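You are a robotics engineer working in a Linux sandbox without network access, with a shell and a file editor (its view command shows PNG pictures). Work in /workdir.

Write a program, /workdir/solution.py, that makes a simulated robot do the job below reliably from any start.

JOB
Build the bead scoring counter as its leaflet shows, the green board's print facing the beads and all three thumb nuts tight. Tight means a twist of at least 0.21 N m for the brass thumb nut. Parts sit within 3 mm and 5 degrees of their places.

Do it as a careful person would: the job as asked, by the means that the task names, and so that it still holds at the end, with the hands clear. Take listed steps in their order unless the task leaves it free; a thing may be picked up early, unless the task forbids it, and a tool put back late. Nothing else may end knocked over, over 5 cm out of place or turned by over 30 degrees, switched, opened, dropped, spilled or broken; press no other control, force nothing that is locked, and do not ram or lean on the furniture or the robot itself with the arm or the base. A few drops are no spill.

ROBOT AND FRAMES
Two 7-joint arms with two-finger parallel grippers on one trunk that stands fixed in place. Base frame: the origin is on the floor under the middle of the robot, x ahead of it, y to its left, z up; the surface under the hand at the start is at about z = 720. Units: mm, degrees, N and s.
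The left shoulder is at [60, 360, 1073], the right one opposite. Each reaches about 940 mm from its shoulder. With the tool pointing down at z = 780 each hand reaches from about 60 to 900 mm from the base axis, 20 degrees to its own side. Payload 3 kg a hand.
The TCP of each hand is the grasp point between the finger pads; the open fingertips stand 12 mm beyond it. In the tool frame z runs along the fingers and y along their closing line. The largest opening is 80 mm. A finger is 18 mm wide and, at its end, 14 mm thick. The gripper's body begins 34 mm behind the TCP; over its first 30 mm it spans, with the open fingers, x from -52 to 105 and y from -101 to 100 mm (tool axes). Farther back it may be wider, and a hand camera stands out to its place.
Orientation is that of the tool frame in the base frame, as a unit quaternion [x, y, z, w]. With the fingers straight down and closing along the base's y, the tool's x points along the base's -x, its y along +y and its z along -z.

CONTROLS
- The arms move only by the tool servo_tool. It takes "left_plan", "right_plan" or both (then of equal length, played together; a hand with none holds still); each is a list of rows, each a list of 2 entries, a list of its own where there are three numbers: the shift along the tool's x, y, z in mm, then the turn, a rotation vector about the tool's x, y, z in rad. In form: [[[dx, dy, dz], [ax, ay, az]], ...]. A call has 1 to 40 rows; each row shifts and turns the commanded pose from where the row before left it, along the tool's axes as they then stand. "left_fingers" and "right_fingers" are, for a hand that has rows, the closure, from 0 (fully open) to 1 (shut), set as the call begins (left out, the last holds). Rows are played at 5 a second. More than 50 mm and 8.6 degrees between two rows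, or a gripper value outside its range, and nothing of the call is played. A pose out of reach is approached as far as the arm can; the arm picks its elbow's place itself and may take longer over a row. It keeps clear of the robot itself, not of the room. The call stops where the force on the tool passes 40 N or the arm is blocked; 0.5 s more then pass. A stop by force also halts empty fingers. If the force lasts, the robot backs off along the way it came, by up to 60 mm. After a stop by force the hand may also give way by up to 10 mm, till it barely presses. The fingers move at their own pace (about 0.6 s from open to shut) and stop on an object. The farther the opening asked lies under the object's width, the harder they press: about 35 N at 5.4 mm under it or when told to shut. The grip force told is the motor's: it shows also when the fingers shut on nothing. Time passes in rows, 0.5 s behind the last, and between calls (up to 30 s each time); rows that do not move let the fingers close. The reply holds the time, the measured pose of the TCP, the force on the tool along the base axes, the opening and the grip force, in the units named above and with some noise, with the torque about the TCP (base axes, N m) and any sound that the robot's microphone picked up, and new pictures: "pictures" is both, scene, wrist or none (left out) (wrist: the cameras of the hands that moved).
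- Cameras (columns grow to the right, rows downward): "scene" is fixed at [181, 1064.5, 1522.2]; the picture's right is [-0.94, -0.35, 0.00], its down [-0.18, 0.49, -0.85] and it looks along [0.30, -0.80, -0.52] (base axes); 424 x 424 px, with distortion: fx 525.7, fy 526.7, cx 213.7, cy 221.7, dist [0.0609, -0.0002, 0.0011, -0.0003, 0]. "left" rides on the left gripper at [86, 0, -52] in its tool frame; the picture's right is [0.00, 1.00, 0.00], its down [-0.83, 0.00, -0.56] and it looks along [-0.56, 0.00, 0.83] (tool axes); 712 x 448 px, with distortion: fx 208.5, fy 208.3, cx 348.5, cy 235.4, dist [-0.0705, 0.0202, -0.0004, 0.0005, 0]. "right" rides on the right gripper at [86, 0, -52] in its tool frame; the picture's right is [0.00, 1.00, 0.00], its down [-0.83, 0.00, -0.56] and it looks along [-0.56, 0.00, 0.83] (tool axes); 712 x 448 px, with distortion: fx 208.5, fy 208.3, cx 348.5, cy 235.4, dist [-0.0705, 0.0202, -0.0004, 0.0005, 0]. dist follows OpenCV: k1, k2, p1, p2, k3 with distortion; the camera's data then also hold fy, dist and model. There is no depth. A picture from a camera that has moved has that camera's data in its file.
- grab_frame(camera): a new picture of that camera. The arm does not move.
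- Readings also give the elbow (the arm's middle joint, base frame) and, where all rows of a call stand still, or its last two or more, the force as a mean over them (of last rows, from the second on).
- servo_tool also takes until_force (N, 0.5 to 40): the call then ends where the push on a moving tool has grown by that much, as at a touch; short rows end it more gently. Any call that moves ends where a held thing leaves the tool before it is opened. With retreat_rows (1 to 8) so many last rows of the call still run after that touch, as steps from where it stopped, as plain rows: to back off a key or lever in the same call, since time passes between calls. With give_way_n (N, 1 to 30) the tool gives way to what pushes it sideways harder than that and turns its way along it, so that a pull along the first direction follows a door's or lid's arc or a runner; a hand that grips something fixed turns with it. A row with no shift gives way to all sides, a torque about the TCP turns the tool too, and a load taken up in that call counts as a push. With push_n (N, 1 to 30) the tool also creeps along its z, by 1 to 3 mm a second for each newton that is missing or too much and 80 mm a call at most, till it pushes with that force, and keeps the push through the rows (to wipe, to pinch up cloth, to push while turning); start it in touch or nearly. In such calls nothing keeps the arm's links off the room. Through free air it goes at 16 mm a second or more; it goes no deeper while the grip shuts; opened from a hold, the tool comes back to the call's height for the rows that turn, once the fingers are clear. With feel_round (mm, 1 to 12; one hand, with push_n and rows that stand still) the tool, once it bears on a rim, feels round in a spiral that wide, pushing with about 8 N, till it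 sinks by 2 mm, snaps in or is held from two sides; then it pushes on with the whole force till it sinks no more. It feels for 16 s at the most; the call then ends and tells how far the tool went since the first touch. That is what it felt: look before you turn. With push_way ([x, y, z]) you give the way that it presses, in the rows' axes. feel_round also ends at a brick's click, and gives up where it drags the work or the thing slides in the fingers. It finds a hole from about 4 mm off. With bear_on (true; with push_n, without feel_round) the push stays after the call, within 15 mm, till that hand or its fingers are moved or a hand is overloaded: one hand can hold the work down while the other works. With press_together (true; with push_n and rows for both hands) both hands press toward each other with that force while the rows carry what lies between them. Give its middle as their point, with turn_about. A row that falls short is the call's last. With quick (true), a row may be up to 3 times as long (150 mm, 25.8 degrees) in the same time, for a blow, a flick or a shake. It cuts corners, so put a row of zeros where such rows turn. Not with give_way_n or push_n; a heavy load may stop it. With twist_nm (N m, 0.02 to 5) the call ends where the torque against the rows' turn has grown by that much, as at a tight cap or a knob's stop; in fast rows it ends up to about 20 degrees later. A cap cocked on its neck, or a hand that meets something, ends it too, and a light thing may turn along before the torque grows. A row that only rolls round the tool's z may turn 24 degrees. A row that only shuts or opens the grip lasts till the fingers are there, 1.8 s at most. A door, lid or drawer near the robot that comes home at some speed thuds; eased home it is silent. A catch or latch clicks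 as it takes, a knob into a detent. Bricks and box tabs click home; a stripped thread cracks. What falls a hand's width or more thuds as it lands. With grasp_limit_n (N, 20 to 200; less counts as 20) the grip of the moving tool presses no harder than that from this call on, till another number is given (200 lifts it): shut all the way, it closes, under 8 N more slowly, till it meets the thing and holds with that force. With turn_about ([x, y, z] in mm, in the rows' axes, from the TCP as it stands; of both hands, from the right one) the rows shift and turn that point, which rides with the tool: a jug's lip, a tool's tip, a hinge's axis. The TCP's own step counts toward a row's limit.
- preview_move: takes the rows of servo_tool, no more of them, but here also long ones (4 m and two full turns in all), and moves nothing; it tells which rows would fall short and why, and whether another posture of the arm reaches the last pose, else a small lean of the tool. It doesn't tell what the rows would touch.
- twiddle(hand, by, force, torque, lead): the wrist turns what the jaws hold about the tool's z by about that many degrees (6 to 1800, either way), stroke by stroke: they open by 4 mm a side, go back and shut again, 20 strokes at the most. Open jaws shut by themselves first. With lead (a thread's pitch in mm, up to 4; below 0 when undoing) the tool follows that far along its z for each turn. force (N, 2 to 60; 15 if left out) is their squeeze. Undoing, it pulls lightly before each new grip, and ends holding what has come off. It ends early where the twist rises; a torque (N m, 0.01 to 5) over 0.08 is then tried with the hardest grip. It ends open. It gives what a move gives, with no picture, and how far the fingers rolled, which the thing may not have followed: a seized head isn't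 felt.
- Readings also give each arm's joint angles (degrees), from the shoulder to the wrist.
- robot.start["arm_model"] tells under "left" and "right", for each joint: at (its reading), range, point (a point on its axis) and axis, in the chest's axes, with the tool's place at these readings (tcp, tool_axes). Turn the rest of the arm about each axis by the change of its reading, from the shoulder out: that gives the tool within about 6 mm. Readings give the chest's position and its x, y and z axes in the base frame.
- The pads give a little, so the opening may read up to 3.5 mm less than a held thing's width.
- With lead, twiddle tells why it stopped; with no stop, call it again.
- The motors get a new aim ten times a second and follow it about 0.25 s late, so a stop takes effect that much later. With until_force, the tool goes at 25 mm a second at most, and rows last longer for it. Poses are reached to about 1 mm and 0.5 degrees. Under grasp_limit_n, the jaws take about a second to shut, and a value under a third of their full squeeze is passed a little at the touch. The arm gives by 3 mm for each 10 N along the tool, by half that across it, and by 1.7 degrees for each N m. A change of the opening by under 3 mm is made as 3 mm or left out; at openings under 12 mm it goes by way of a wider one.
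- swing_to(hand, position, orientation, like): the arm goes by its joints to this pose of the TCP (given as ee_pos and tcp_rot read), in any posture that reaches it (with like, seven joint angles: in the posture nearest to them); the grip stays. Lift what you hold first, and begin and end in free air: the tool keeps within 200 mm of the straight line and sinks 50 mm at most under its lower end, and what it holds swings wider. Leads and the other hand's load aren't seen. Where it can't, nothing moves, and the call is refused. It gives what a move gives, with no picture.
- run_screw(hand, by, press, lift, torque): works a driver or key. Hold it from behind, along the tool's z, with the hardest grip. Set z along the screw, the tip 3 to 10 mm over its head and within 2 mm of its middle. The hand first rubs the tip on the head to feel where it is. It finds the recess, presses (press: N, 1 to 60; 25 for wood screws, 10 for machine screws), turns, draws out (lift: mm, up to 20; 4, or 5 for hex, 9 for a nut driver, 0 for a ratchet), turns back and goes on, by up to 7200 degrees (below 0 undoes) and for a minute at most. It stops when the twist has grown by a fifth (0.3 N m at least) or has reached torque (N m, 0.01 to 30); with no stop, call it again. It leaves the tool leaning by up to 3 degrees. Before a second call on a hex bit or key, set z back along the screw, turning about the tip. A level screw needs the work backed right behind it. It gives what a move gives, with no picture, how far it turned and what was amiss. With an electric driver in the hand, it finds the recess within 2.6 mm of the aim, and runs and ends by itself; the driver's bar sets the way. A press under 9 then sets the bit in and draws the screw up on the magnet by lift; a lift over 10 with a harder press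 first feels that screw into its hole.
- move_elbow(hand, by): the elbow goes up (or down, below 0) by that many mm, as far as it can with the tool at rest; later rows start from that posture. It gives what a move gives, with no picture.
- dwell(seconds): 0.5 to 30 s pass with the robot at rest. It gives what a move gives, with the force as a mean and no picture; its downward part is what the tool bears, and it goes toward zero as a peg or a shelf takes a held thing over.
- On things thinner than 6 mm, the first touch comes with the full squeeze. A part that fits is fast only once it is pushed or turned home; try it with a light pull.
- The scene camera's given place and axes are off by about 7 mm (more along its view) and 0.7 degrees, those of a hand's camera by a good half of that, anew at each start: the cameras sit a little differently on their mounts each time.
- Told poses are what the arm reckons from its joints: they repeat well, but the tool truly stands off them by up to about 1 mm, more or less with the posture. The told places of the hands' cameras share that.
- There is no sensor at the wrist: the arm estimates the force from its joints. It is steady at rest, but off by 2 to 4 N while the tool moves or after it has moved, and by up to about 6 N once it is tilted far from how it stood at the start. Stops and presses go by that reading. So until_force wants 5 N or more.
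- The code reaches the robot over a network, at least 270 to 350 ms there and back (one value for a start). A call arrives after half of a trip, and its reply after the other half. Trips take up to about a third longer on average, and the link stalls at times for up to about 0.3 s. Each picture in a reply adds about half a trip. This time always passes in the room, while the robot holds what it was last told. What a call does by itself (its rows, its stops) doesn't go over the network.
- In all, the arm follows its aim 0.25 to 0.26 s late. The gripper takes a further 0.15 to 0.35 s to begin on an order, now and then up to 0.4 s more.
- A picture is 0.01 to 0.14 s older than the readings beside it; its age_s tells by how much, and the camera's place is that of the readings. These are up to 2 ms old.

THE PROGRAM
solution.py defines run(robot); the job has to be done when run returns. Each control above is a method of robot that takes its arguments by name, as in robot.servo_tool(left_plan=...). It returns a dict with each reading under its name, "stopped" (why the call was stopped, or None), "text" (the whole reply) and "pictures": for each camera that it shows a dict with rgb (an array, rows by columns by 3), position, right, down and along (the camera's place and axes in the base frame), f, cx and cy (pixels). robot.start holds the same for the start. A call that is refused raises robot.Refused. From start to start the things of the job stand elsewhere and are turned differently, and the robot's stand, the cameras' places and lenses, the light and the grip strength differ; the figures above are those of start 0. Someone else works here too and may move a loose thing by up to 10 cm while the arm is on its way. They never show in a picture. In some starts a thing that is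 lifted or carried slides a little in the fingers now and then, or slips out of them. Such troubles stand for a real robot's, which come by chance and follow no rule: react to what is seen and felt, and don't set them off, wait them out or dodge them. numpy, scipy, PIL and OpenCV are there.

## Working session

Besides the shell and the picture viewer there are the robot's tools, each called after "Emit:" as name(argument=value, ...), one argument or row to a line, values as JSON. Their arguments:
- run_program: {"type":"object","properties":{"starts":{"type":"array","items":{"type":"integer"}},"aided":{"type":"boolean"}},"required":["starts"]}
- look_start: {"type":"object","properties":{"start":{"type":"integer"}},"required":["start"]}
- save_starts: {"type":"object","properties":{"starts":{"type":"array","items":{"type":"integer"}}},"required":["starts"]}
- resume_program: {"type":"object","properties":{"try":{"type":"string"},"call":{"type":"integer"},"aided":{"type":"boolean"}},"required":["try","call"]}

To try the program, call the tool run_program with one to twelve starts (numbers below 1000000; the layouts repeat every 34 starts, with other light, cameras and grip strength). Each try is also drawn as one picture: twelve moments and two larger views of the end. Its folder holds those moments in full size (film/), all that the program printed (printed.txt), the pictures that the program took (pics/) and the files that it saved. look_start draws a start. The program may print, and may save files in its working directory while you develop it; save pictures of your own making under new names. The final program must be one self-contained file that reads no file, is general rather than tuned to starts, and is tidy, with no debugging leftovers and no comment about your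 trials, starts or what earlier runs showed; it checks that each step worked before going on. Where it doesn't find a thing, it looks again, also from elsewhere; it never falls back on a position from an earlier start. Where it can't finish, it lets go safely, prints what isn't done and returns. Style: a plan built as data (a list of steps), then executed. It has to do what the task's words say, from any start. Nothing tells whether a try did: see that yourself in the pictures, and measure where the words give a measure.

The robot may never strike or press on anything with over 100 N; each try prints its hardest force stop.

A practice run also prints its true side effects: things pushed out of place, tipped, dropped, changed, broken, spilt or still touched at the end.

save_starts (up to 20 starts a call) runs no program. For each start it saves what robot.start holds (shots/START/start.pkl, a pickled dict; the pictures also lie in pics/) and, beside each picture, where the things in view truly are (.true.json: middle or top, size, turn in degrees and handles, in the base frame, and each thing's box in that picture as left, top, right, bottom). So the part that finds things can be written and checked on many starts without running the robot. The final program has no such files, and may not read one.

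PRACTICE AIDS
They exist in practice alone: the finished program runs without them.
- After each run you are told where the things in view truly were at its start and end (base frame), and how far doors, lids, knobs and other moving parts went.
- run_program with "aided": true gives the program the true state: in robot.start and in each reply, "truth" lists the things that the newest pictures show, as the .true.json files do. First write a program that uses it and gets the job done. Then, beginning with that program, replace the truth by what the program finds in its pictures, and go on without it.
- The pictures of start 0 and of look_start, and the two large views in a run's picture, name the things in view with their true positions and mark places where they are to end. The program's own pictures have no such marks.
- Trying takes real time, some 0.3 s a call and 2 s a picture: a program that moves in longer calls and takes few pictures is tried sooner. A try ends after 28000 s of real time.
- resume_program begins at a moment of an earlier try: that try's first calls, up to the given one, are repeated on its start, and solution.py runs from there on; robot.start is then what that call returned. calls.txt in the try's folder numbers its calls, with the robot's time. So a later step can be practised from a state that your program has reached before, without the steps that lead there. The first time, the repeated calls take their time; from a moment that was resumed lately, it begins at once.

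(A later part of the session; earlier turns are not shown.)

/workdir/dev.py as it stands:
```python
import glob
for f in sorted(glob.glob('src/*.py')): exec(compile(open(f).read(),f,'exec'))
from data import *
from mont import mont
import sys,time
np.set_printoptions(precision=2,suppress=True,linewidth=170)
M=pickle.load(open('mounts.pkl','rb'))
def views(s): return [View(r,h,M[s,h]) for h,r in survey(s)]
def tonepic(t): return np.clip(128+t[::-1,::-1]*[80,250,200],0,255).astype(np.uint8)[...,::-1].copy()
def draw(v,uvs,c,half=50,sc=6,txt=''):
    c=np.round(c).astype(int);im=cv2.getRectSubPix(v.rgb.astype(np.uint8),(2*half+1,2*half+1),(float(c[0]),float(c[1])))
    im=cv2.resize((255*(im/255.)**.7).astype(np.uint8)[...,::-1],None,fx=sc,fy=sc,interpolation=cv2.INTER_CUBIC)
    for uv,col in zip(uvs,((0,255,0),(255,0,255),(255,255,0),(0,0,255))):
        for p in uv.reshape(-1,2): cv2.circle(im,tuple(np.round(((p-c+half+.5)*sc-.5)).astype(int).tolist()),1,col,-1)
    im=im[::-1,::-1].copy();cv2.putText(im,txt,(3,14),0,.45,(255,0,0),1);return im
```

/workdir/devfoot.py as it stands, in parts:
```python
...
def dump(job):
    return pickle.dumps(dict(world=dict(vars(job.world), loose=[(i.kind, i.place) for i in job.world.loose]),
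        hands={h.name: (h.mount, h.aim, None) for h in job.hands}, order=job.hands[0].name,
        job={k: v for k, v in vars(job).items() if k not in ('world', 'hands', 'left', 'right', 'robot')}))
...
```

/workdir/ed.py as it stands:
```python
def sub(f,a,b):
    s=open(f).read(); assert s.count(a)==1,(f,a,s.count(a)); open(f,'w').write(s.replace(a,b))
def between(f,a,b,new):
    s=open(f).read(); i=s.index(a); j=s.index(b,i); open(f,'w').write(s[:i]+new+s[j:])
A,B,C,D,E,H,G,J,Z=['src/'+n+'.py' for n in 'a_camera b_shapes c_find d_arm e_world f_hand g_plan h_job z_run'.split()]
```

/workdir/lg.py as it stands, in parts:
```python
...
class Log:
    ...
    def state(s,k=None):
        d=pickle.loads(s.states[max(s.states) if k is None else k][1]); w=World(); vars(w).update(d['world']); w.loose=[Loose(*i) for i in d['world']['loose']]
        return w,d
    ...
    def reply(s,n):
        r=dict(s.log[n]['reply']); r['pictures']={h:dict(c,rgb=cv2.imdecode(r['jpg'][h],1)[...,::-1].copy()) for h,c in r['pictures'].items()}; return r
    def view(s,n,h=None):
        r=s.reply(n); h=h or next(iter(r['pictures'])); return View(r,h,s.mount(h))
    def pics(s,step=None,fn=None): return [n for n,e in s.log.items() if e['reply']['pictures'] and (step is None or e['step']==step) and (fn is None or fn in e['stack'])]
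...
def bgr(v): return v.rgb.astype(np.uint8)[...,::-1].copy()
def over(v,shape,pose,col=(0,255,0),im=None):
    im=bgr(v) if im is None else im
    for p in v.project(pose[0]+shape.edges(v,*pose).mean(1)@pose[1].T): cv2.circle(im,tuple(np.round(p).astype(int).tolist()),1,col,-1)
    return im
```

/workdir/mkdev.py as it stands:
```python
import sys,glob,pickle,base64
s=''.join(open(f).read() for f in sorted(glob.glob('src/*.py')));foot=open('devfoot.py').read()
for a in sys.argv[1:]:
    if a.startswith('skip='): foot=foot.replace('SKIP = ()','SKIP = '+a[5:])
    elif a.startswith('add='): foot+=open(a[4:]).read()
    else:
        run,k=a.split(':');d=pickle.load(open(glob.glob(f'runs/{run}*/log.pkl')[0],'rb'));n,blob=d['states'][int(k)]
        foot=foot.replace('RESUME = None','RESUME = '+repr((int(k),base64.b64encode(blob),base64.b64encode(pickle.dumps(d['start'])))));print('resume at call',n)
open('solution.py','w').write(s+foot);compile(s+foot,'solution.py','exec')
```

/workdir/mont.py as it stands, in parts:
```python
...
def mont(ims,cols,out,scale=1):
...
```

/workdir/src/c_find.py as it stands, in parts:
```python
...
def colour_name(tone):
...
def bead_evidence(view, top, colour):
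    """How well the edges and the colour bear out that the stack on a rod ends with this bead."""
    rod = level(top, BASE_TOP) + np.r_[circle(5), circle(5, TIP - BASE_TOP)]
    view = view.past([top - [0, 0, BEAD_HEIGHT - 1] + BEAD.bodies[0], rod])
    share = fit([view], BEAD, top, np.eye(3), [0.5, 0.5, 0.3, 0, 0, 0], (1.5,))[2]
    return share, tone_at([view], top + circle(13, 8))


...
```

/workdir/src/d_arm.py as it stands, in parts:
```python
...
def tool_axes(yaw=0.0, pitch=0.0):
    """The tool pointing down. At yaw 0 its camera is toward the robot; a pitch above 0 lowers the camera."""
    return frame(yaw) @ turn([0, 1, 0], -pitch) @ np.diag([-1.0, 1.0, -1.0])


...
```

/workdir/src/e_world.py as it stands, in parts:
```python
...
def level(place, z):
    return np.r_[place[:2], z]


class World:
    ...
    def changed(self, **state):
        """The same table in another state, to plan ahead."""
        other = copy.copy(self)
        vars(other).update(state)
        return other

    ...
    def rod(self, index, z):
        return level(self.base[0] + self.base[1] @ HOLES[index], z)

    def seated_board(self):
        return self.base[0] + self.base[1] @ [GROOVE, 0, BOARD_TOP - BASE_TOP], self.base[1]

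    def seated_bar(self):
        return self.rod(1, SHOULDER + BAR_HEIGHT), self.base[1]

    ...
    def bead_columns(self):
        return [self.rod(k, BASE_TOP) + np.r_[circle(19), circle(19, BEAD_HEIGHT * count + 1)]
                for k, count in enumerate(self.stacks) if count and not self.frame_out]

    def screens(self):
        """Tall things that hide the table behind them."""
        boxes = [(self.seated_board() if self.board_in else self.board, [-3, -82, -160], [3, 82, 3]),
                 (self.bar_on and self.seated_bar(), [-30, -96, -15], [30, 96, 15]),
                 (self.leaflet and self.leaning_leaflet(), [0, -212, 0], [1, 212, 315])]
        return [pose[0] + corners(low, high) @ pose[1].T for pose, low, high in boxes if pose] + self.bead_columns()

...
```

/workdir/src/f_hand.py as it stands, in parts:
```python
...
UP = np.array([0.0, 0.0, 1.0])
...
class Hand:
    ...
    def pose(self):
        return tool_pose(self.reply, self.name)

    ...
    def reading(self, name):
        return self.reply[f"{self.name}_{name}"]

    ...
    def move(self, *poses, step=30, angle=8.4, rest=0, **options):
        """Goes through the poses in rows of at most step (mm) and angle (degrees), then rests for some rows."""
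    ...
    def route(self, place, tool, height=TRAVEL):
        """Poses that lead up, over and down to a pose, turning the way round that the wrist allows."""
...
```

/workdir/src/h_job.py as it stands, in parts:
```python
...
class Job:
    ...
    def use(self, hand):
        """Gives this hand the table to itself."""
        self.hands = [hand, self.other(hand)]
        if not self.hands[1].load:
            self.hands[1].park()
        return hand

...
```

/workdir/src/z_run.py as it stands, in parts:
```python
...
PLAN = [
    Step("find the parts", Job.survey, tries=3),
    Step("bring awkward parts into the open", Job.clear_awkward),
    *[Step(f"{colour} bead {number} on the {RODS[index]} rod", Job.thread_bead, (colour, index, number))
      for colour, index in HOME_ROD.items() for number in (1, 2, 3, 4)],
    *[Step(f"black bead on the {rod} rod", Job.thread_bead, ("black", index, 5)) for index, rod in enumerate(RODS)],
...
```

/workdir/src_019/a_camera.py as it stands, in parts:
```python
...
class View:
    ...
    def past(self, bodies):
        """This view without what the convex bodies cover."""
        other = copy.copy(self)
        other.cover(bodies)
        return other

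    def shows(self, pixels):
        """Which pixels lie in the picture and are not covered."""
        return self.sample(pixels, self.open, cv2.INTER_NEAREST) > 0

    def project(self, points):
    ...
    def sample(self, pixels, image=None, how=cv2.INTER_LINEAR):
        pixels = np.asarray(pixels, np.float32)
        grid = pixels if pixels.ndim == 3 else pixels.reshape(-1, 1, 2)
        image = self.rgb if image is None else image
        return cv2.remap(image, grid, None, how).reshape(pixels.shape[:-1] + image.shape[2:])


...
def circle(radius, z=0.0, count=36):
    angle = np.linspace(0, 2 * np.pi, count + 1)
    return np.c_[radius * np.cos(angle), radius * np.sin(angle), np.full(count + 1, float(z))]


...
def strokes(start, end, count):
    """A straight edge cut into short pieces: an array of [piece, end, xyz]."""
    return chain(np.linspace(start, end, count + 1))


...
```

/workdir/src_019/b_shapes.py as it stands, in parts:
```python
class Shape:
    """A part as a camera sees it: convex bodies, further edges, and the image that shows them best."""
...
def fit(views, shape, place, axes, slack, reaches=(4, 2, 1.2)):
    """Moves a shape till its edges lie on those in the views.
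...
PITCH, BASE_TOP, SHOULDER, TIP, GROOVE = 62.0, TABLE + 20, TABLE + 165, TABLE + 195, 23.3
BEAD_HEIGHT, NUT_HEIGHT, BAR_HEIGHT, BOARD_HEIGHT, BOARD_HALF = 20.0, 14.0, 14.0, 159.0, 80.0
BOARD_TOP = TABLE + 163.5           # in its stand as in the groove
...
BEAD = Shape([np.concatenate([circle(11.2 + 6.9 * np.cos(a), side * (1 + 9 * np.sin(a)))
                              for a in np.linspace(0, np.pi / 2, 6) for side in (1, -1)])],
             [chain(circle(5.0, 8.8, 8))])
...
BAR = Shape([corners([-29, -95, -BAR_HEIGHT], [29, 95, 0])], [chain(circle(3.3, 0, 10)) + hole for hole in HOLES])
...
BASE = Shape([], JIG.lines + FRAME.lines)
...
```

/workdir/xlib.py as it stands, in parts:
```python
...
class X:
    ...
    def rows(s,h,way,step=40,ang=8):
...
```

```bash
cd /workdir && cat > t36.py <<'E'
from lg import *
L=Log('021_start19');w,_=L.state();p=L.pics();print(p)
ims=[]
for n in (5,10,11,28,64,65):
    v=L.view(n);ims.append(bgr(v)[40:400,150:550])
mont(ims,3,'v/a.png',1.3)
for n in (1,5,10,11):
    v=L.view(n);g=w.seated_bar();r=fit([v],BAR,*g,[2,2,2,.5,.5,.5]);print(n,r[0]-g[0],r[2])
    r=fit([v.past(w.changed(board_in=True).screens()[:2]+w.bead_columns())],BASE,*w.base,[2,2,.1,.1,.1,.1]);print(n,r[0]-w.base[0],r[2])
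E
python t36.py
```

```text
[3, 7, 10, 11, 16, 19, 20, 25, 28, 29, 34, 37, 38, 43, 46, 47, 52, 55, 56, 61, 64, 65, 70, 73, 74, 79, 82, 83, 88, 91, 92, 97, 100, 101, 106, 109, 110]Traceback (most recent call last):
  File "/workdir/t36.py", line 5, in <module>
    v=L.view(n);ims.append(bgr(v)[40:400,150:550])
  File "/workdir/lg.py", line 14, in view
    r=s.reply(n); h=h or next(iter(r['pictures'])); return View(r,h,s.mount(h))
                         ~~~~^^^^^^^^^^^^^^^^^^^^^
StopIteration
```

View /workdir/v/a.png

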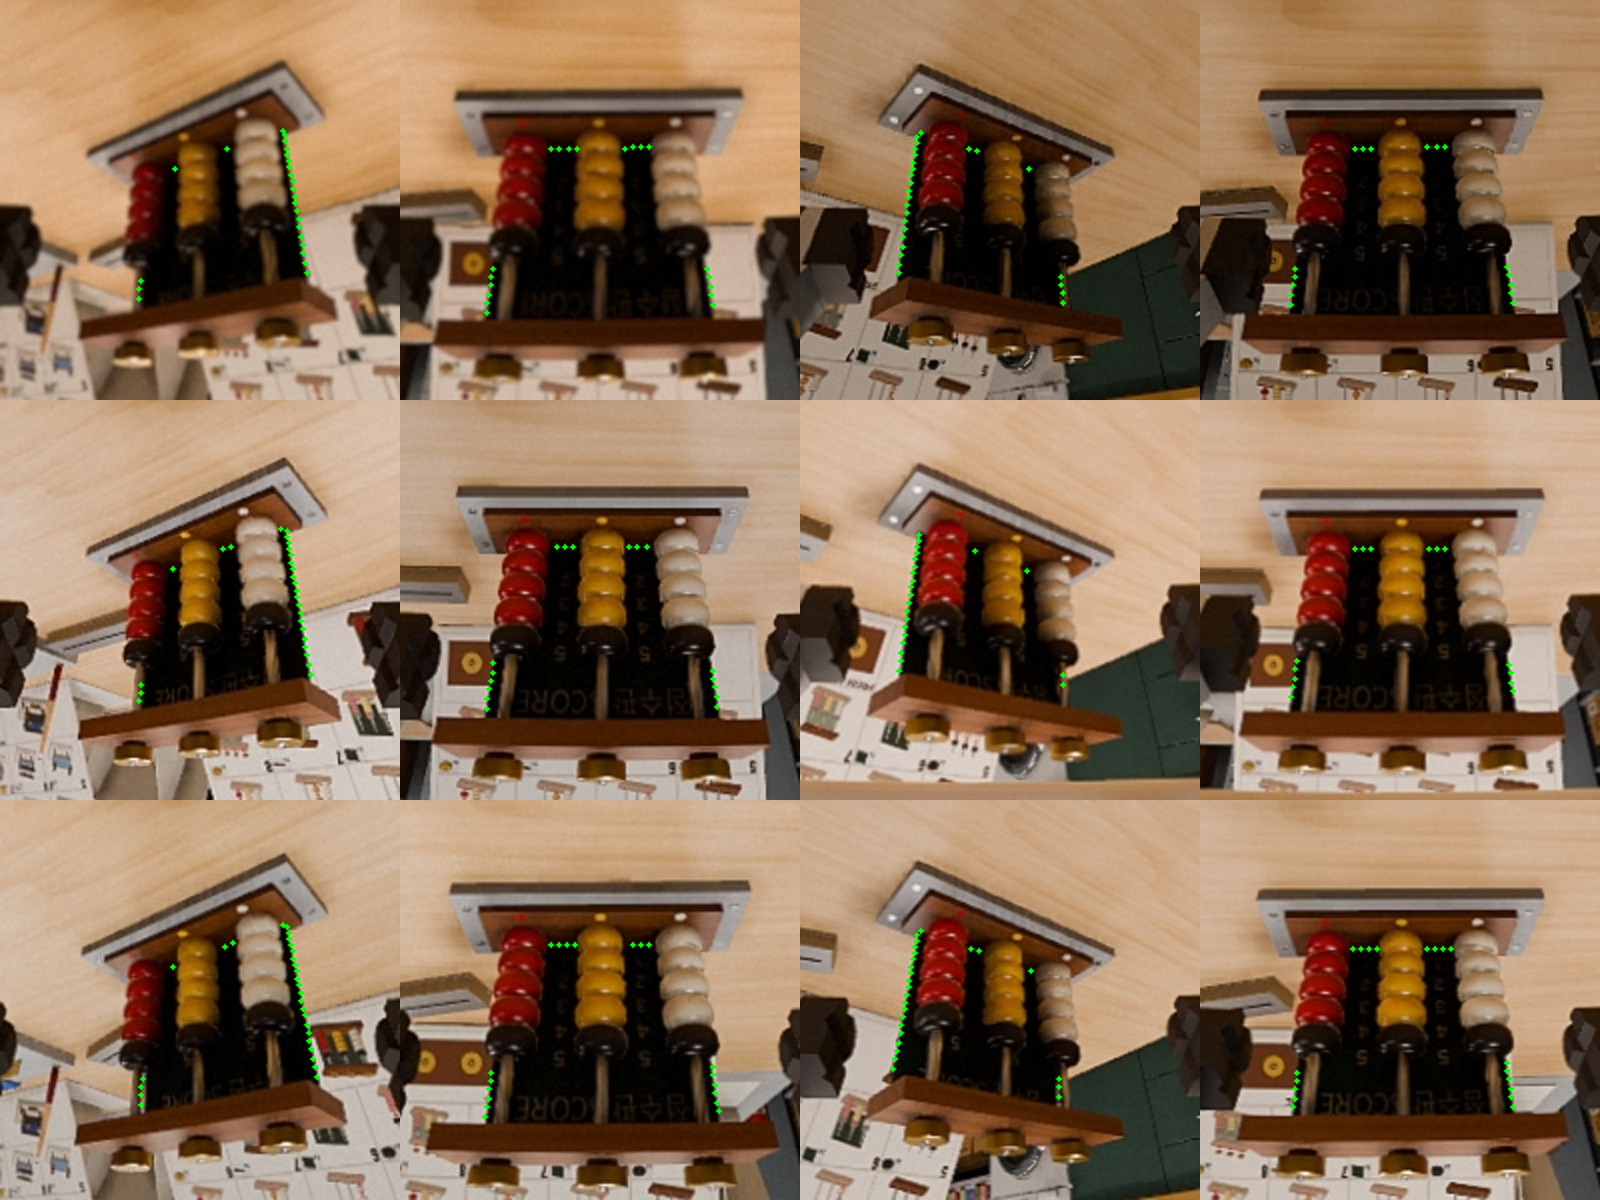

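```bash
cd /workdir && sed -i 's/(5,10,11,28,64,65)/(7,10,11,28,64,65)/; s/for n in (1,5,10,11)/for n in (3,7,10,11)/' t36.py && python t36.py
```

```text
[3, 7, 10, 11, 16, 19, 20, 25, 28, 29, 34, 37, 38, 43, 46, 47, 52, 55, 56, 61, 64, 65, 70, 73, 74, 79, 82, 83, 88, 91, 92, 97, 100, 101, 106, 109, 110]
3 [ 0.36  0.33 -0.03] 0.5947923064231873
3 [-0.53 -0.05 -0.  ] 0.5
7 [ 0.45  0.39 -0.34] 0.6696823239326477
7 [0. 0. 0.] 0.0
10 [ 0.59  0.05 -0.37] 0.6502543687820435
10 [0.85 0.15 0.  ] 0.7642777562141418
11 [ 0.54  0.05 -0.43] 0.659164547920227
11 [ 0.89  0.17 -0.  ] 0.682539701461792
```

View /workdir/v/a.png

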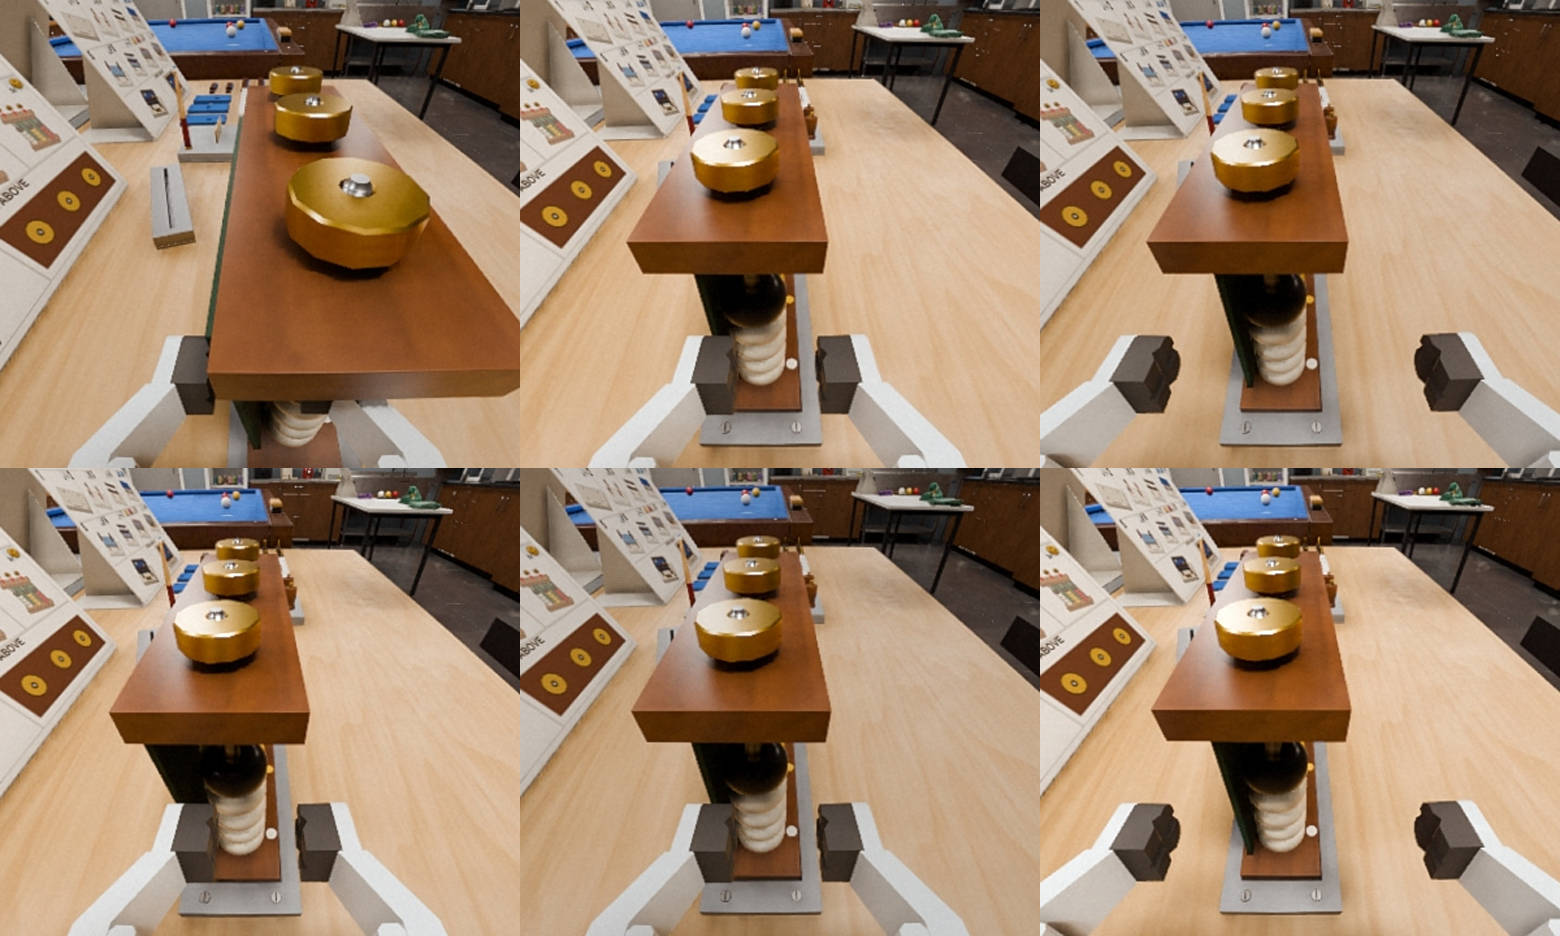

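```bash
cd /workdir && cat > t37.py <<'E'
from lg import *
EDGE=Shape([],[strokes([2,80,75],[2,80,125],12)])
def lean(v,w):
    bar=fit([v],BAR,*w.seated_bar(),[2,2,2,.5,.5,.5]);g=w.seated_board()
    p,a,sh=fit([v],EDGE,g[0]-BOARD_HEIGHT*UP+(bar[0]-w.seated_bar()[0])*[1,1,0],g[1],[0,0,0,0,3,0],(10,5,2,1.2))
    return round(Rotation.from_matrix(g[1].T@a).as_rotvec(degrees=True)[1],2),round(sh,2),round(bar[2],2)
if __name__=='__main__':
    L=Log('021_start19');w,_=L.state()
    for n,t in zip(range(10,110,9),(671,670,677,677,670,677,672,670,670,670,677,677)): print(n,t,lean(L.view(n),w),lean(L.view(n+1),w),L.log[n+1]['reply']['time_s']-L.log[n]['reply']['time_s'])
E
python t37.py
```

```text
10 671 (np.float64(-1.88), 1.0, 0.65) (np.float64(-1.85), 1.0, 0.66) 2.2999999999999545
19 670 (np.float64(-1.95), 1.0, 0.68) (np.float64(-1.9), 1.0, 0.68) 2.099999999999909
28 677 (np.float64(3.28), 1.0, 0.67) (np.float64(3.26), 1.0, 0.66) 2.300000000000182
37 677 (np.float64(3.22), 1.0, 0.67) (np.float64(3.27), 1.0, 0.65) 2.1000000000001364
46 670 (np.float64(-2.11), 1.0, 0.66) (np.float64(-2.08), 1.0, 0.65) 2.5
55 677 (np.float64(3.04), 1.0, 0.66) (np.float64(2.99), 1.0, 0.65) 2.2999999999999545
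64 672 (np.float64(-0.99), 1.0, 0.69) (np.float64(-0.95), 1.0, 0.68) 2.0
73 670 (np.float64(-2.16), 1.0, 0.63) (np.float64(-2.13), 1.0, 0.62) 2.0
82 670 (np.float64(-2.15), 1.0, 0.62) (np.float64(-2.13), 1.0, 0.63) 2.5
91 670 (np.float64(-2.15), 1.0, 0.65) (np.float64(-2.15), 1.0, 0.65) 2.2999999999999545
100 677 (np.float64(2.93), 1.0, 0.64) (np.float64(2.9), 1.0, 0.65) 2.099999999999909
109 677 (np.float64(2.91), 1.0, 0.64) (np.float64(2.87), 1.0, 0.66) 2.2999999999999545
```

```bash
cd /workdir && python - <<'E'
from ed import *
open(C,'a').write('''

def board_lean(view, seat):
    """By how many degrees the board in its groove leans away from the rods, as its left edge shows; or None."""
    edge = Shape([], [strokes([2, BOARD_HALF, 75], [2, BOARD_HALF, 125], 12)])
    _, axes, share = fit([view], edge, level(seat[0], BOARD_TOP - BOARD_HEIGHT), seat[1], [0, 0, 0, 0, 3, 0],
                         (10, 5, 2, 1.2))
    return np.degrees(axes[:, 2] @ seat[1][:, 0]) if share > 0.6 else None
''')
E
cat > add2.py <<'E'

def _exp(self):
    world, hand = self.world, self.use(max(self.hands, key=lambda hand: hand.arm.side))
    tool = world.base[1] @ tool_axes(90, -80); X=world.base[1][:,0]
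    edge = level(world.base[0] + world.base[1] @ [GROOVE, BOARD_HALF + 3, 0], SHOULDER - 23)
    out = edge - 40 * tool[:, 2]
    def tr():
        t=[t for t in hand.reply['truth'] if 'board' in t['name']]
        return (t[0]['centre'],t[0]['tilt']) if t else None
    def look():
        v=hand.view((out-35*X,tool),step=10);bar=fit([v],BAR,*world.seated_bar(),[2,2,2,.5,.5,.5]);d=(bar[0]-world.seated_bar()[0])*[1,1,0]
        g=world.seated_board();return d,board_lean(v,(g[0]+d,g[1])),board_lean(v,g)
    hand.move(*hand.route(out,tool), opening=26, step=30);print('start',look(),tr())
    for off in (0,1,-1,2,-2,3,0.5,-0.5,1.5,0):
        hand.move((out,tool),(edge,tool),step=8)
        h=hand.gap/2
        hand.move((edge+(h+3.5)*X,tool),step=2);f=hand.reading('force')
        hand.move((edge-(h-9)*X,tool),step=4)
        hand.move((edge-(h-off)*X,tool),step=1,rest=1);p=hand.pose[0]
        hand.move((edge,tool),(out,tool),step=6)
        print(off,f,(p-edge)@X+h,look(),tr())
    hand.move(rest=30);print(look(),tr())
PLAN[23].action=_exp;PLAN[24].action=lambda s:None
E
python mkdev.py 020_start19:23 add=add2.py
```

```text
resume at call 461
```

Emit:
resume_program(
  try="020_start19",
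  call=461,
  aided=true,
)

```text
start 19: the program ran to its end; ended at 1533 s after 66 calls; force stops 0; side effects: none; picture: runs/022_start19/film.png
truly, at the start (base frame, mm): white score bead middle [519.0, -123.0, 730.0], turned 77.0 degrees; white score bead middle [542.0, 73.0, 730.0], turned 19.0 degrees; white score bead middle [723.0, 46.0, 730.0], turned 38.0 degrees; white score bead middle [448.0, 40.0, 730.0], turned 37.0 degrees; black score bead middle [539.0, 151.0, 730.0], turned 171.0 degrees; yellow score bead middle [341.0, -292.0, 730.0], turned 8.0 degrees; yellow score bead middle [835.0, -102.0, 730.0], turned -48.0 degrees; yellow score bead middle [864.0, 86.0, 730.0], turned -63.0 degrees; yellow score bead middle [585.0, -1.0, 730.0], turned 51.0 degrees; black score bead middle [427.0, -110.0, 730.0], turned -154.0 degrees; red score bead middle [735.0, -30.0, 730.0], turned 117.0 degrees; red score bead middle [663.0, 148.0, 730.0], turned -57.0 degrees; red score bead middle [544.0, -241.0, 730.0], turned -175.0 degrees; red score bead middle [811.0, -33.0, 730.0], turned -6.0 degrees; black score bead middle [509.0, -43.0, 730.0], turned 167.0 degrees; green back board middle [796.0, -355.0, 803.0], turned -73.0 degrees
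truly, at the end (base frame, mm): white score bead middle [650.0, -75.0, 770.0], turned 93.0 degrees; white score bead middle [650.0, -75.0, 790.0], turned 19.0 degrees; white score bead middle [651.0, -75.0, 750.0], turned 39.0 degrees; white score bead middle [650.0, -75.0, 810.0], turned 13.0 degrees; black score bead middle [649.0, -138.0, 830.0], turned 170.0 degrees; yellow score bead middle [649.0, -138.0, 790.0], turned 8.0 degrees; yellow score bead middle [650.0, -138.0, 770.0], turned -2.0 degrees; yellow score bead middle [649.0, -138.0, 810.0], turned -64.0 degrees; yellow score bead middle [650.0, -138.0, 750.0], turned 101.0 degrees; black score bead middle [650.0, -75.0, 830.0], turned -153.0 degrees; red score bead middle [649.0, -199.0, 810.0], turned 97.0 degrees; red score bead middle [649.0, -199.0, 770.0], turned -50.0 degrees; red score bead middle [649.0, -199.0, 750.0], turned 174.0 degrees; red score bead middle [649.0, -199.0, 790.0], turned 175.0 degrees; black score bead middle [649.0, -200.0, 830.0], turned -178.0 degrees; green back board middle [670.0, -137.0, 804.0], turned -90.0 degrees
start (array([ 0.56,  0.12, -0.  ]), np.float64(3.3023372488896454), np.float64(3.6317212593185793)) ([677.0, -137.0, 804.0], 3)
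0 [-1.5, -1.4, 1.6] -1.1367258817800074 (array([ 0.39,  0.08, -0.  ]), np.float64(-1.7453815618899626), np.float64(-1.526122840086927)) ([670.0, -137.0, 804.0], 2)
1 [-2.1, -1.4, -1.3] 0.763274055625569 (array([ 0.44,  0.12, -0.  ]), np.float64(-1.8000433774307063), np.float64(-1.5489597072337453)) ([670.0, -137.0, 804.0], 2)
-1 [-2.1, -0.8, -0.4] -1.2367296808212167 (array([ 0.45,  0.13, -0.  ]), np.float64(-1.7928556410956384), np.float64(-1.5335040985486814)) ([670.0, -137.0, 804.0], 2)
2 [-3.5, 0.1, 0.9] 1.463274096040692 (array([ 0.52,  0.1 , -0.  ]), np.float64(-1.8223460832305118), np.float64(-1.536177904441381)) ([670.0, -137.0, 804.0], 2)
-2 [-1.7, 0.1, 0.3] -2.1367113183665776 (array([ 0.46, -0.09, -0.  ]), np.float64(-1.9988645863353645), np.float64(-1.7871460901368865)) ([670.0, -137.0, 804.0], 2)
3 [0.0, -0.9, 0.4] 2.463299912350882 (array([ 0.54, -0.14, -0.  ]), np.float64(3.2685690509125642), np.float64(3.4951414047777822)) ([677.0, -137.0, 804.0], 3)
0.5 [-2.8, -1.0, 1.7] 0.46327060422375155 (array([ 0.52, -0.05, -0.  ]), np.float64(-1.0532573423315772), np.float64(-0.8030450321896409)) ([671.0, -137.0, 804.0], 1)
-0.5 [-2.7, 0.1, -0.3] -0.7367294971817451 (array([ 0.12, -0.1 , -0.  ]), np.float64(-1.5348288424469234), np.float64(-1.4981700250270715)) ([671.0, -137.0, 804.0], 2)
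1.5 [-1.3, -1.2, 0.4] 1.663270521655722 (array([ 0.32, -0.07, -0.  ]), np.float64(-0.8332708079121008), np.float64(-0.6890590087740296)) ([672.0, -137.0, 804.0], 1)
0 [-3.2, 0.1, 1.8] 0.06328506502862119 (array([ 0.3 , -0.01, -0.  ]), np.float64(-1.9821170756612225), np.float64(-1.8324126940957004)) ([670.0, -137.0, 804.0], 2)
(array([ 0.32, -0.06, -0.  ]), np.float64(-1.9571276523856804), np.float64(-1.8168783218866056)) ([670.0, -137.0, 804.0], 2)
The counter is built.
calls 66 t 1532.9 heard []
```

```bash
cd /workdir && python - <<'E'
s=open('add2.py').read()
i=s.index('    for off in');j=s.index('    hand.move(rest=30)')
s=s[:i]+'''    for off,gap,step in [(0,5.5,1),(.5,5.5,1),(-.5,5.5,1),(1,5.5,1),(-1,5.5,1),(0,7,1),(-1,7,1),(-2,7,1),(-1.5,7,.3),(-.5,5.5,.3),(0,5.5,.3),(-1,5.5,.3),(-1,7,3),(-.5,5.5,3)]:
        hand.move((out,tool),(edge+4*X,tool),step=8,opening=26)
        hand.move(rest=2,opening=gap);h=hand.gap/2
        hand.move((edge+(h+4.5)*X,tool),step=1,rest=2);f=hand.reading('force')
        hand.move((edge+off*X,tool),step=step,rest=4);p=hand.pose[0]
        hand.move(rest=2,opening=26)
        hand.move((out,tool),step=10)
        print(off,2*h,step,f,'back finger %.1f'%((p-edge)@X+h),np.round(look()[1],2),tr())
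'''+s[j:]
open('add2.py','w').write(s)
E
python mkdev.py 020_start19:23 add=add2.py
```

```text
resume at call 461
```

Emit:
resume_program(
  try="020_start19",
  call=461,
  aided=true,
)

```text
start 19: the program ran to its end; ended at 1612 s after 104 calls; force stops 0; side effects: none; picture: runs/023_start19/film.png
truly, at the start (base frame, mm): white score bead middle [519.0, -123.0, 730.0], turned 77.0 degrees; white score bead middle [542.0, 73.0, 730.0], turned 19.0 degrees; white score bead middle [723.0, 46.0, 730.0], turned 38.0 degrees; white score bead middle [448.0, 40.0, 730.0], turned 37.0 degrees; black score bead middle [539.0, 151.0, 730.0], turned 171.0 degrees; yellow score bead middle [341.0, -292.0, 730.0], turned 8.0 degrees; yellow score bead middle [835.0, -102.0, 730.0], turned -48.0 degrees; yellow score bead middle [864.0, 86.0, 730.0], turned -63.0 degrees; yellow score bead middle [585.0, -1.0, 730.0], turned 51.0 degrees; black score bead middle [427.0, -110.0, 730.0], turned -154.0 degrees; red score bead middle [735.0, -30.0, 730.0], turned 117.0 degrees; red score bead middle [663.0, 148.0, 730.0], turned -57.0 degrees; red score bead middle [544.0, -241.0, 730.0], turned -175.0 degrees; red score bead middle [811.0, -33.0, 730.0], turned -6.0 degrees; black score bead middle [509.0, -43.0, 730.0], turned 167.0 degrees; green back board middle [796.0, -355.0, 803.0], turned -73.0 degrees
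truly, at the end (base frame, mm): white score bead middle [650.0, -75.0, 770.0], turned 93.0 degrees; white score bead middle [650.0, -75.0, 790.0], turned 19.0 degrees; white score bead middle [651.0, -75.0, 750.0], turned 39.0 degrees; white score bead middle [650.0, -75.0, 810.0], turned 13.0 degrees; black score bead middle [650.0, -138.0, 830.0], turned 170.0 degrees; yellow score bead middle [650.0, -138.0, 790.0], turned 8.0 degrees; yellow score bead middle [650.0, -138.0, 770.0], turned -2.0 degrees; yellow score bead middle [649.0, -138.0, 810.0], turned -64.0 degrees; yellow score bead middle [650.0, -138.0, 750.0], turned 101.0 degrees; black score bead middle [650.0, -75.0, 830.0], turned -153.0 degrees; red score bead middle [649.0, -199.0, 810.0], turned 97.0 degrees; red score bead middle [649.0, -199.0, 770.0], turned -50.0 degrees; red score bead middle [649.0, -199.0, 750.0], turned 174.0 degrees; red score bead middle [649.0, -199.0, 790.0], turned 174.0 degrees; black score bead middle [649.0, -199.0, 830.0], turned -179.0 degrees; green back board middle [671.0, -138.0, 804.0], turned -90.0 degrees
start (array([ 0.45,  0.06, -0.  ]), np.float64(3.3464767343209947), np.float64(3.5983770357003375)) ([677.0, -137.0, 804.0], 3)
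0 5.8 1 [-1.8, -0.7, -0.2] back finger 3.1 -1.64 ([671.0, -137.0, 804.0], 2)
0.5 5.4 1 [-2.9, -0.5, 0.8] back finger 3.7 3.26 ([677.0, -137.0, 804.0], 3)
-0.5 5.1 1 [-1.8, -1.4, 1.2] back finger 2.9 0.1 ([673.0, -137.0, 804.0], 0)
1 6.1 1 [-1.3, -0.4, 0.5] back finger 4.9 3.29 ([677.0, -137.0, 804.0], 3)
-1 6.1 1 [-2.9, -0.4, 1.0] back finger 2.1 0.41 ([673.0, -137.0, 804.0], 0)
0 8.2 1 [-1.4, -2.1, 0.6] back finger 3.3 -1.26 ([671.0, -137.0, 804.0], 1)
-1 6.1 1 [-2.9, -2.3, 1.9] back finger 2.5 3.32 ([677.0, -137.0, 804.0], 3)
-2 6.1 1 [-2.9, 0.3, 0.5] back finger 1.2 3.33 ([677.0, -137.0, 804.0], 3)
-1.5 6.1 0.3 [-2.8, 0.1, 1.1] back finger 1.8 -1.75 ([671.0, -137.0, 804.0], 2)
-0.5 6.5 0.3 [-0.7, -1.4, -0.7] back finger 3.0 3.25 ([677.0, -137.0, 804.0], 3)
0 4.8 0.3 [-2.1, -0.4, 0.6] back finger 2.9 3.19 ([677.0, -138.0, 804.0], 3)
-1 5.4 0.3 [-3.8, -0.5, -0.3] back finger 2.6 3.21 ([677.0, -137.0, 804.0], 3)
-1 7.1 3 [-1.7, -1.4, 1.3] back finger 3.3 -0.03 ([673.0, -137.0, 804.0], 0)
-0.5 6.1 3 [-2.9, 0.4, -0.4] back finger 3.3 -1.85 ([671.0, -138.0, 804.0], 2)
(array([ 0.49,  0.02, -0.  ]), np.float64(-1.8563781396121226), np.float64(-1.601344824883792)) ([671.0, -138.0, 804.0], 2)
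The counter is built.
calls 104 t 1611.7 heard []
```

```bash
cd /workdir
cat > t38.py <<'E'
from lg import *
ims=[];rows=[]
for s in (1,3,5,6,7,8,16,19):
    L=Log(f'020_start{s}');w,_=L.state()
    for k in range(2,17):
        col,i,num=PLAN[k].arguments;n=L.pics(k,'shows_bead')[-1];v=L.view(n)
        top=lambda m:w.rod(i,BASE_TOP+BEAD_HEIGHT*(m-.5))
        a=bead_evidence(v,top(num),col);b=bead_evidence(v,top(num+1),col)
        rows.append((s,col,num,a[0],b[0],*a[1],*b[1]))
        if s in (1,7) and k in (2,5,6,9,10,13,14,16):
            c=v.project(top(3)).astype(int);ims.append(over(v,BEAD,(top(num),np.eye(3)))[c[1]-50:c[1]+50,c[0]-50:c[0]+50])
for col in ('white','yellow','red','black'):
  for num in range(1,6):
    r=np.array([x[3:] for x in rows if x[1]==col and x[2]==num])
    if len(r): print(col,num,'pos',r[:,0].min().round(2),r[:,0].mean().round(2),'neg',r[:,1].mean().round(2),r[:,1].max().round(2),'tone',r[:,2:5].min(0),r[:,2:5].max(0),{colour_name(t) for t in r[:,2:5]})
mont(ims,8,'v/a.png',2)
E
python t38.py
```

```text
white 1 pos 0.71 0.83 neg 0.13 0.38 tone [ 0.1  -0.16 -0.26] [ 0.16 -0.12 -0.13] {'white'}
white 2 pos 0.5 0.87 neg 0.08 0.22 tone [ 0.08 -0.16 -0.24] [ 0.18 -0.12 -0.13] {'white'}
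white 3 pos 0.25 0.58 neg 0.06 0.19 tone [ 0.09 -0.16 -0.26] [ 0.19 -0.12 -0.14] {'white'}
white 4 pos 0.22 0.53 neg 0.15 0.31 tone [ 0.09 -0.15 -0.24] [ 0.15 -0.11 -0.14] {'white'}
yellow 1 pos 0.38 0.77 neg 0.06 0.16 tone [-0.09  0.06  0.7 ] [0.03 0.11 1.2 ] {'yellow'}
yellow 2 pos 0.5 0.79 neg 0.03 0.11 tone [-0.06  0.04  0.48] [0.02 0.11 0.89] {'yellow'}
yellow 3 pos 0.33 0.67 neg 0.07 0.33 tone [-0.06  0.06  0.42] [0.04 0.09 0.88] {'yellow'}
yellow 4 pos 0.67 0.89 neg 0.02 0.07 tone [-0.04  0.05  0.29] [0.05 0.1  0.99] {'yellow'}
red 1 pos 0.22 0.45 neg 0.05 0.15 tone [-1.03  1.01 -0.11] [-0.66  1.39  0.18] {'red'}
red 2 pos 0.43 0.66 neg 0.01 0.05 tone [-0.77  0.81 -0.17] [-0.52  1.16  0.05] {'red'}
red 3 pos 0.44 0.84 neg 0.03 0.13 tone [-0.83  0.74 -0.1 ] [-0.59  1.31  0.35] {'red'}
red 4 pos 0.78 0.93 neg 0.06 0.25 tone [-0.91  0.79 -0.14] [-0.57  1.27  0.18] {'red'}
black 5 pos 0.5 0.95 neg 0.02 0.13 tone [-1.84 -0.11 -0.18] [-0.88  0.28  0.11] {'black'}
```

View /workdir/v/a.png

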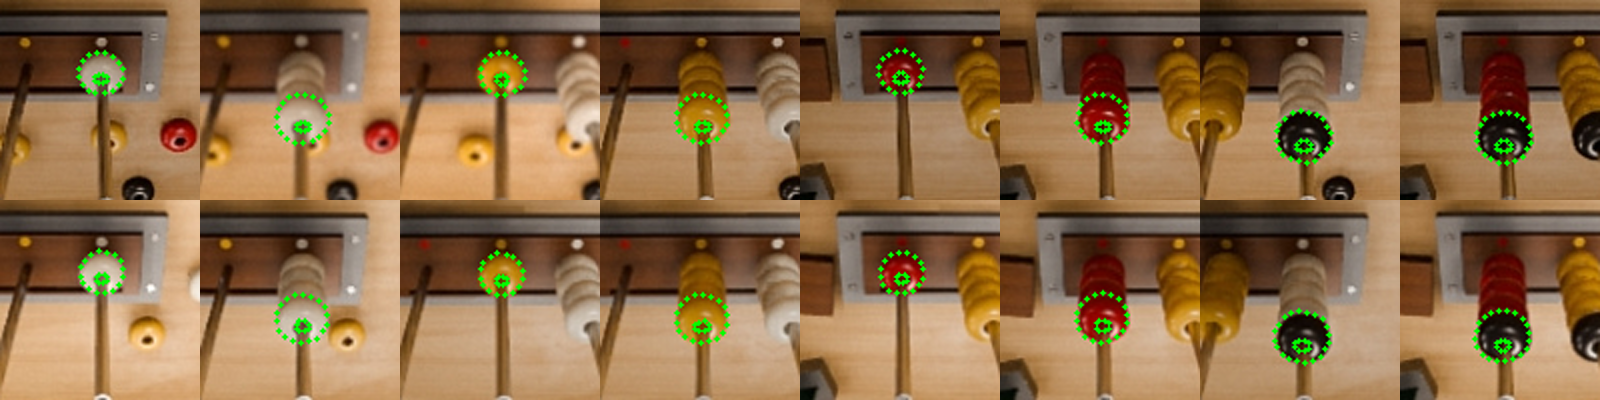

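```bash
cd /workdir && cat > t38.py <<'E'
from lg import *
import pickle
def ev(view, top, colour):
    rod = level(top, BASE_TOP) + np.r_[circle(5.5), circle(5.5, TIP - BASE_TOP)]
    view = view.past([top - [0, 0, BEAD_HEIGHT - 2] + BEAD.bodies[0]*[1.05,1.05,1], rod])
    place,_,share = fit([view], BEAD, top, np.eye(3), [1, 1, 0.3, 0, 0, 0], (2.5,1.5))
    px=view.project(top+np.r_[circle(10,9),circle(13,8)]);t=view.sample(px,view.tone)[view.shows(px)]
    return share,t
rows=[]
for s in (1,3,5,6,7,8,16,19):
    L=Log(f'020_start{s}');w,_=L.state()
    for k in range(2,17):
        col,i,num=PLAN[k].arguments;n=L.pics(k,'shows_bead')[-1];v=L.view(n)
        top=lambda m,i=i:w.rod(i,BASE_TOP+BEAD_HEIGHT*(m-.5))
        rows.append((s,col,num,1,*ev(v,top(num),col)))
        if num<5: rows.append((s,col if num<4 else 'black',num+1,0,*ev(v,top(num+1),col)))
        if num==1 and i<2: rows.append((s,('yellow','red')[i],1,0,*ev(v,top(1,i+1),col)))
pickle.dump(rows,open('v/rows.pkl','wb'))
for col in ('white','yellow','red','black'):
  for num in range(1,6):
   for pos in (1,0):
    r=[x for x in rows if x[1:4]==(col,num,pos)]
    if r: sh=np.array([x[4] for x in r]);t=np.array([np.median(x[5],0) for x in r]);print(col,num,pos,'share',sh.min().round(2),sh.mean().round(2),sh.max().round(2),'tone',t.min(0),t.max(0),min(len(x[5]) for x in r))
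E
python t38.py
```

```text
white 1 1 share 0.71 0.91 1.0 tone [ 0.1  -0.17 -0.26] [ 0.18 -0.13 -0.14] 18
white 2 1 share 0.82 0.97 1.0 tone [ 0.09 -0.16 -0.26] [ 0.19 -0.12 -0.13] 20
white 2 0 share 0.0 0.12 0.31 tone [-0.2  -0.11 -0.22] [-0.06 -0.07 -0.12] 20
white 3 1 share 0.49 0.64 0.75 tone [ 0.09 -0.17 -0.27] [ 0.19 -0.12 -0.14] 22
white 3 0 share 0.0 0.04 0.22 tone [-0.05 -0.03 -0.05] [0.08 0.04 0.07] 22
white 4 1 share 0.38 0.6 0.99 tone [ 0.1  -0.16 -0.26] [ 0.16 -0.11 -0.14] 25
white 4 0 share 0.0 0.06 0.13 tone [-0.12 -0.04 -0.08] [0.11 0.05 0.43] 24
yellow 1 1 share 0.43 0.79 1.0 tone [-0.04  0.07  0.73] [0.03 0.11 1.17] 18
yellow 1 0 share 0.13 0.15 0.17 tone [-1.04  0.29  0.18] [-0.76  0.37  0.38] 20
yellow 2 1 share 0.5 0.82 1.0 tone [-0.05  0.04  0.48] [0.05 0.11 1.04] 21
yellow 2 0 share 0.0 0.07 0.2 tone [-0.18 -0.12 -0.22] [-0.07 -0.07 -0.12] 21
yellow 3 1 share 0.29 0.75 1.0 tone [-0.03  0.06  0.38] [0.03 0.08 1.03] 24
yellow 3 0 share 0.0 0.02 0.14 tone [-0.18 -0.03 -0.04] [0.06 0.12 0.46] 23
yellow 4 1 share 0.78 0.92 1.0 tone [-0.05  0.04  0.29] [0.08 0.1  1.01] 24
yellow 4 0 share 0.0 0.08 0.38 tone [ 0.04 -0.03 -0.07] [0.09 0.02 0.08] 24
red 1 1 share 0.17 0.45 0.57 tone [-1.1   0.85 -0.14] [-0.55  1.74  0.11] 17
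red 1 0 share 0.13 0.15 0.17 tone [-1.    0.27  0.23] [-0.75  0.34  0.36] 21
red 2 1 share 0.34 0.65 0.76 tone [-0.99  0.85 -0.23] [-0.5   1.25  0.03] 21
red 2 0 share 0.0 0.05 0.14 tone [-0.2  -0.11 -0.24] [-0.08 -0.07 -0.14] 23
red 3 1 share 0.86 0.93 1.0 tone [-0.94  0.75 -0.14] [-0.58  1.29  0.11] 23
red 3 0 share 0.0 0.01 0.07 tone [ 0.03 -0.03 -0.06] [ 0.06 -0.   -0.02] 23
red 4 1 share 0.89 0.99 1.0 tone [-0.91  0.97 -0.16] [-0.6   1.28  0.18] 25
red 4 0 share 0.0 0.02 0.12 tone [ 0.03 -0.02 -0.06] [ 0.08 -0.    0.01] 26
black 5 1 share 0.78 0.99 1.0 tone [-1.85 -0.12 -0.23] [-0.81  0.11 -0.05] 26
black 5 0 share 0.0 0.07 0.31 tone [-0.76 -0.03 -0.06] [0.12 0.01 0.01] 26
```

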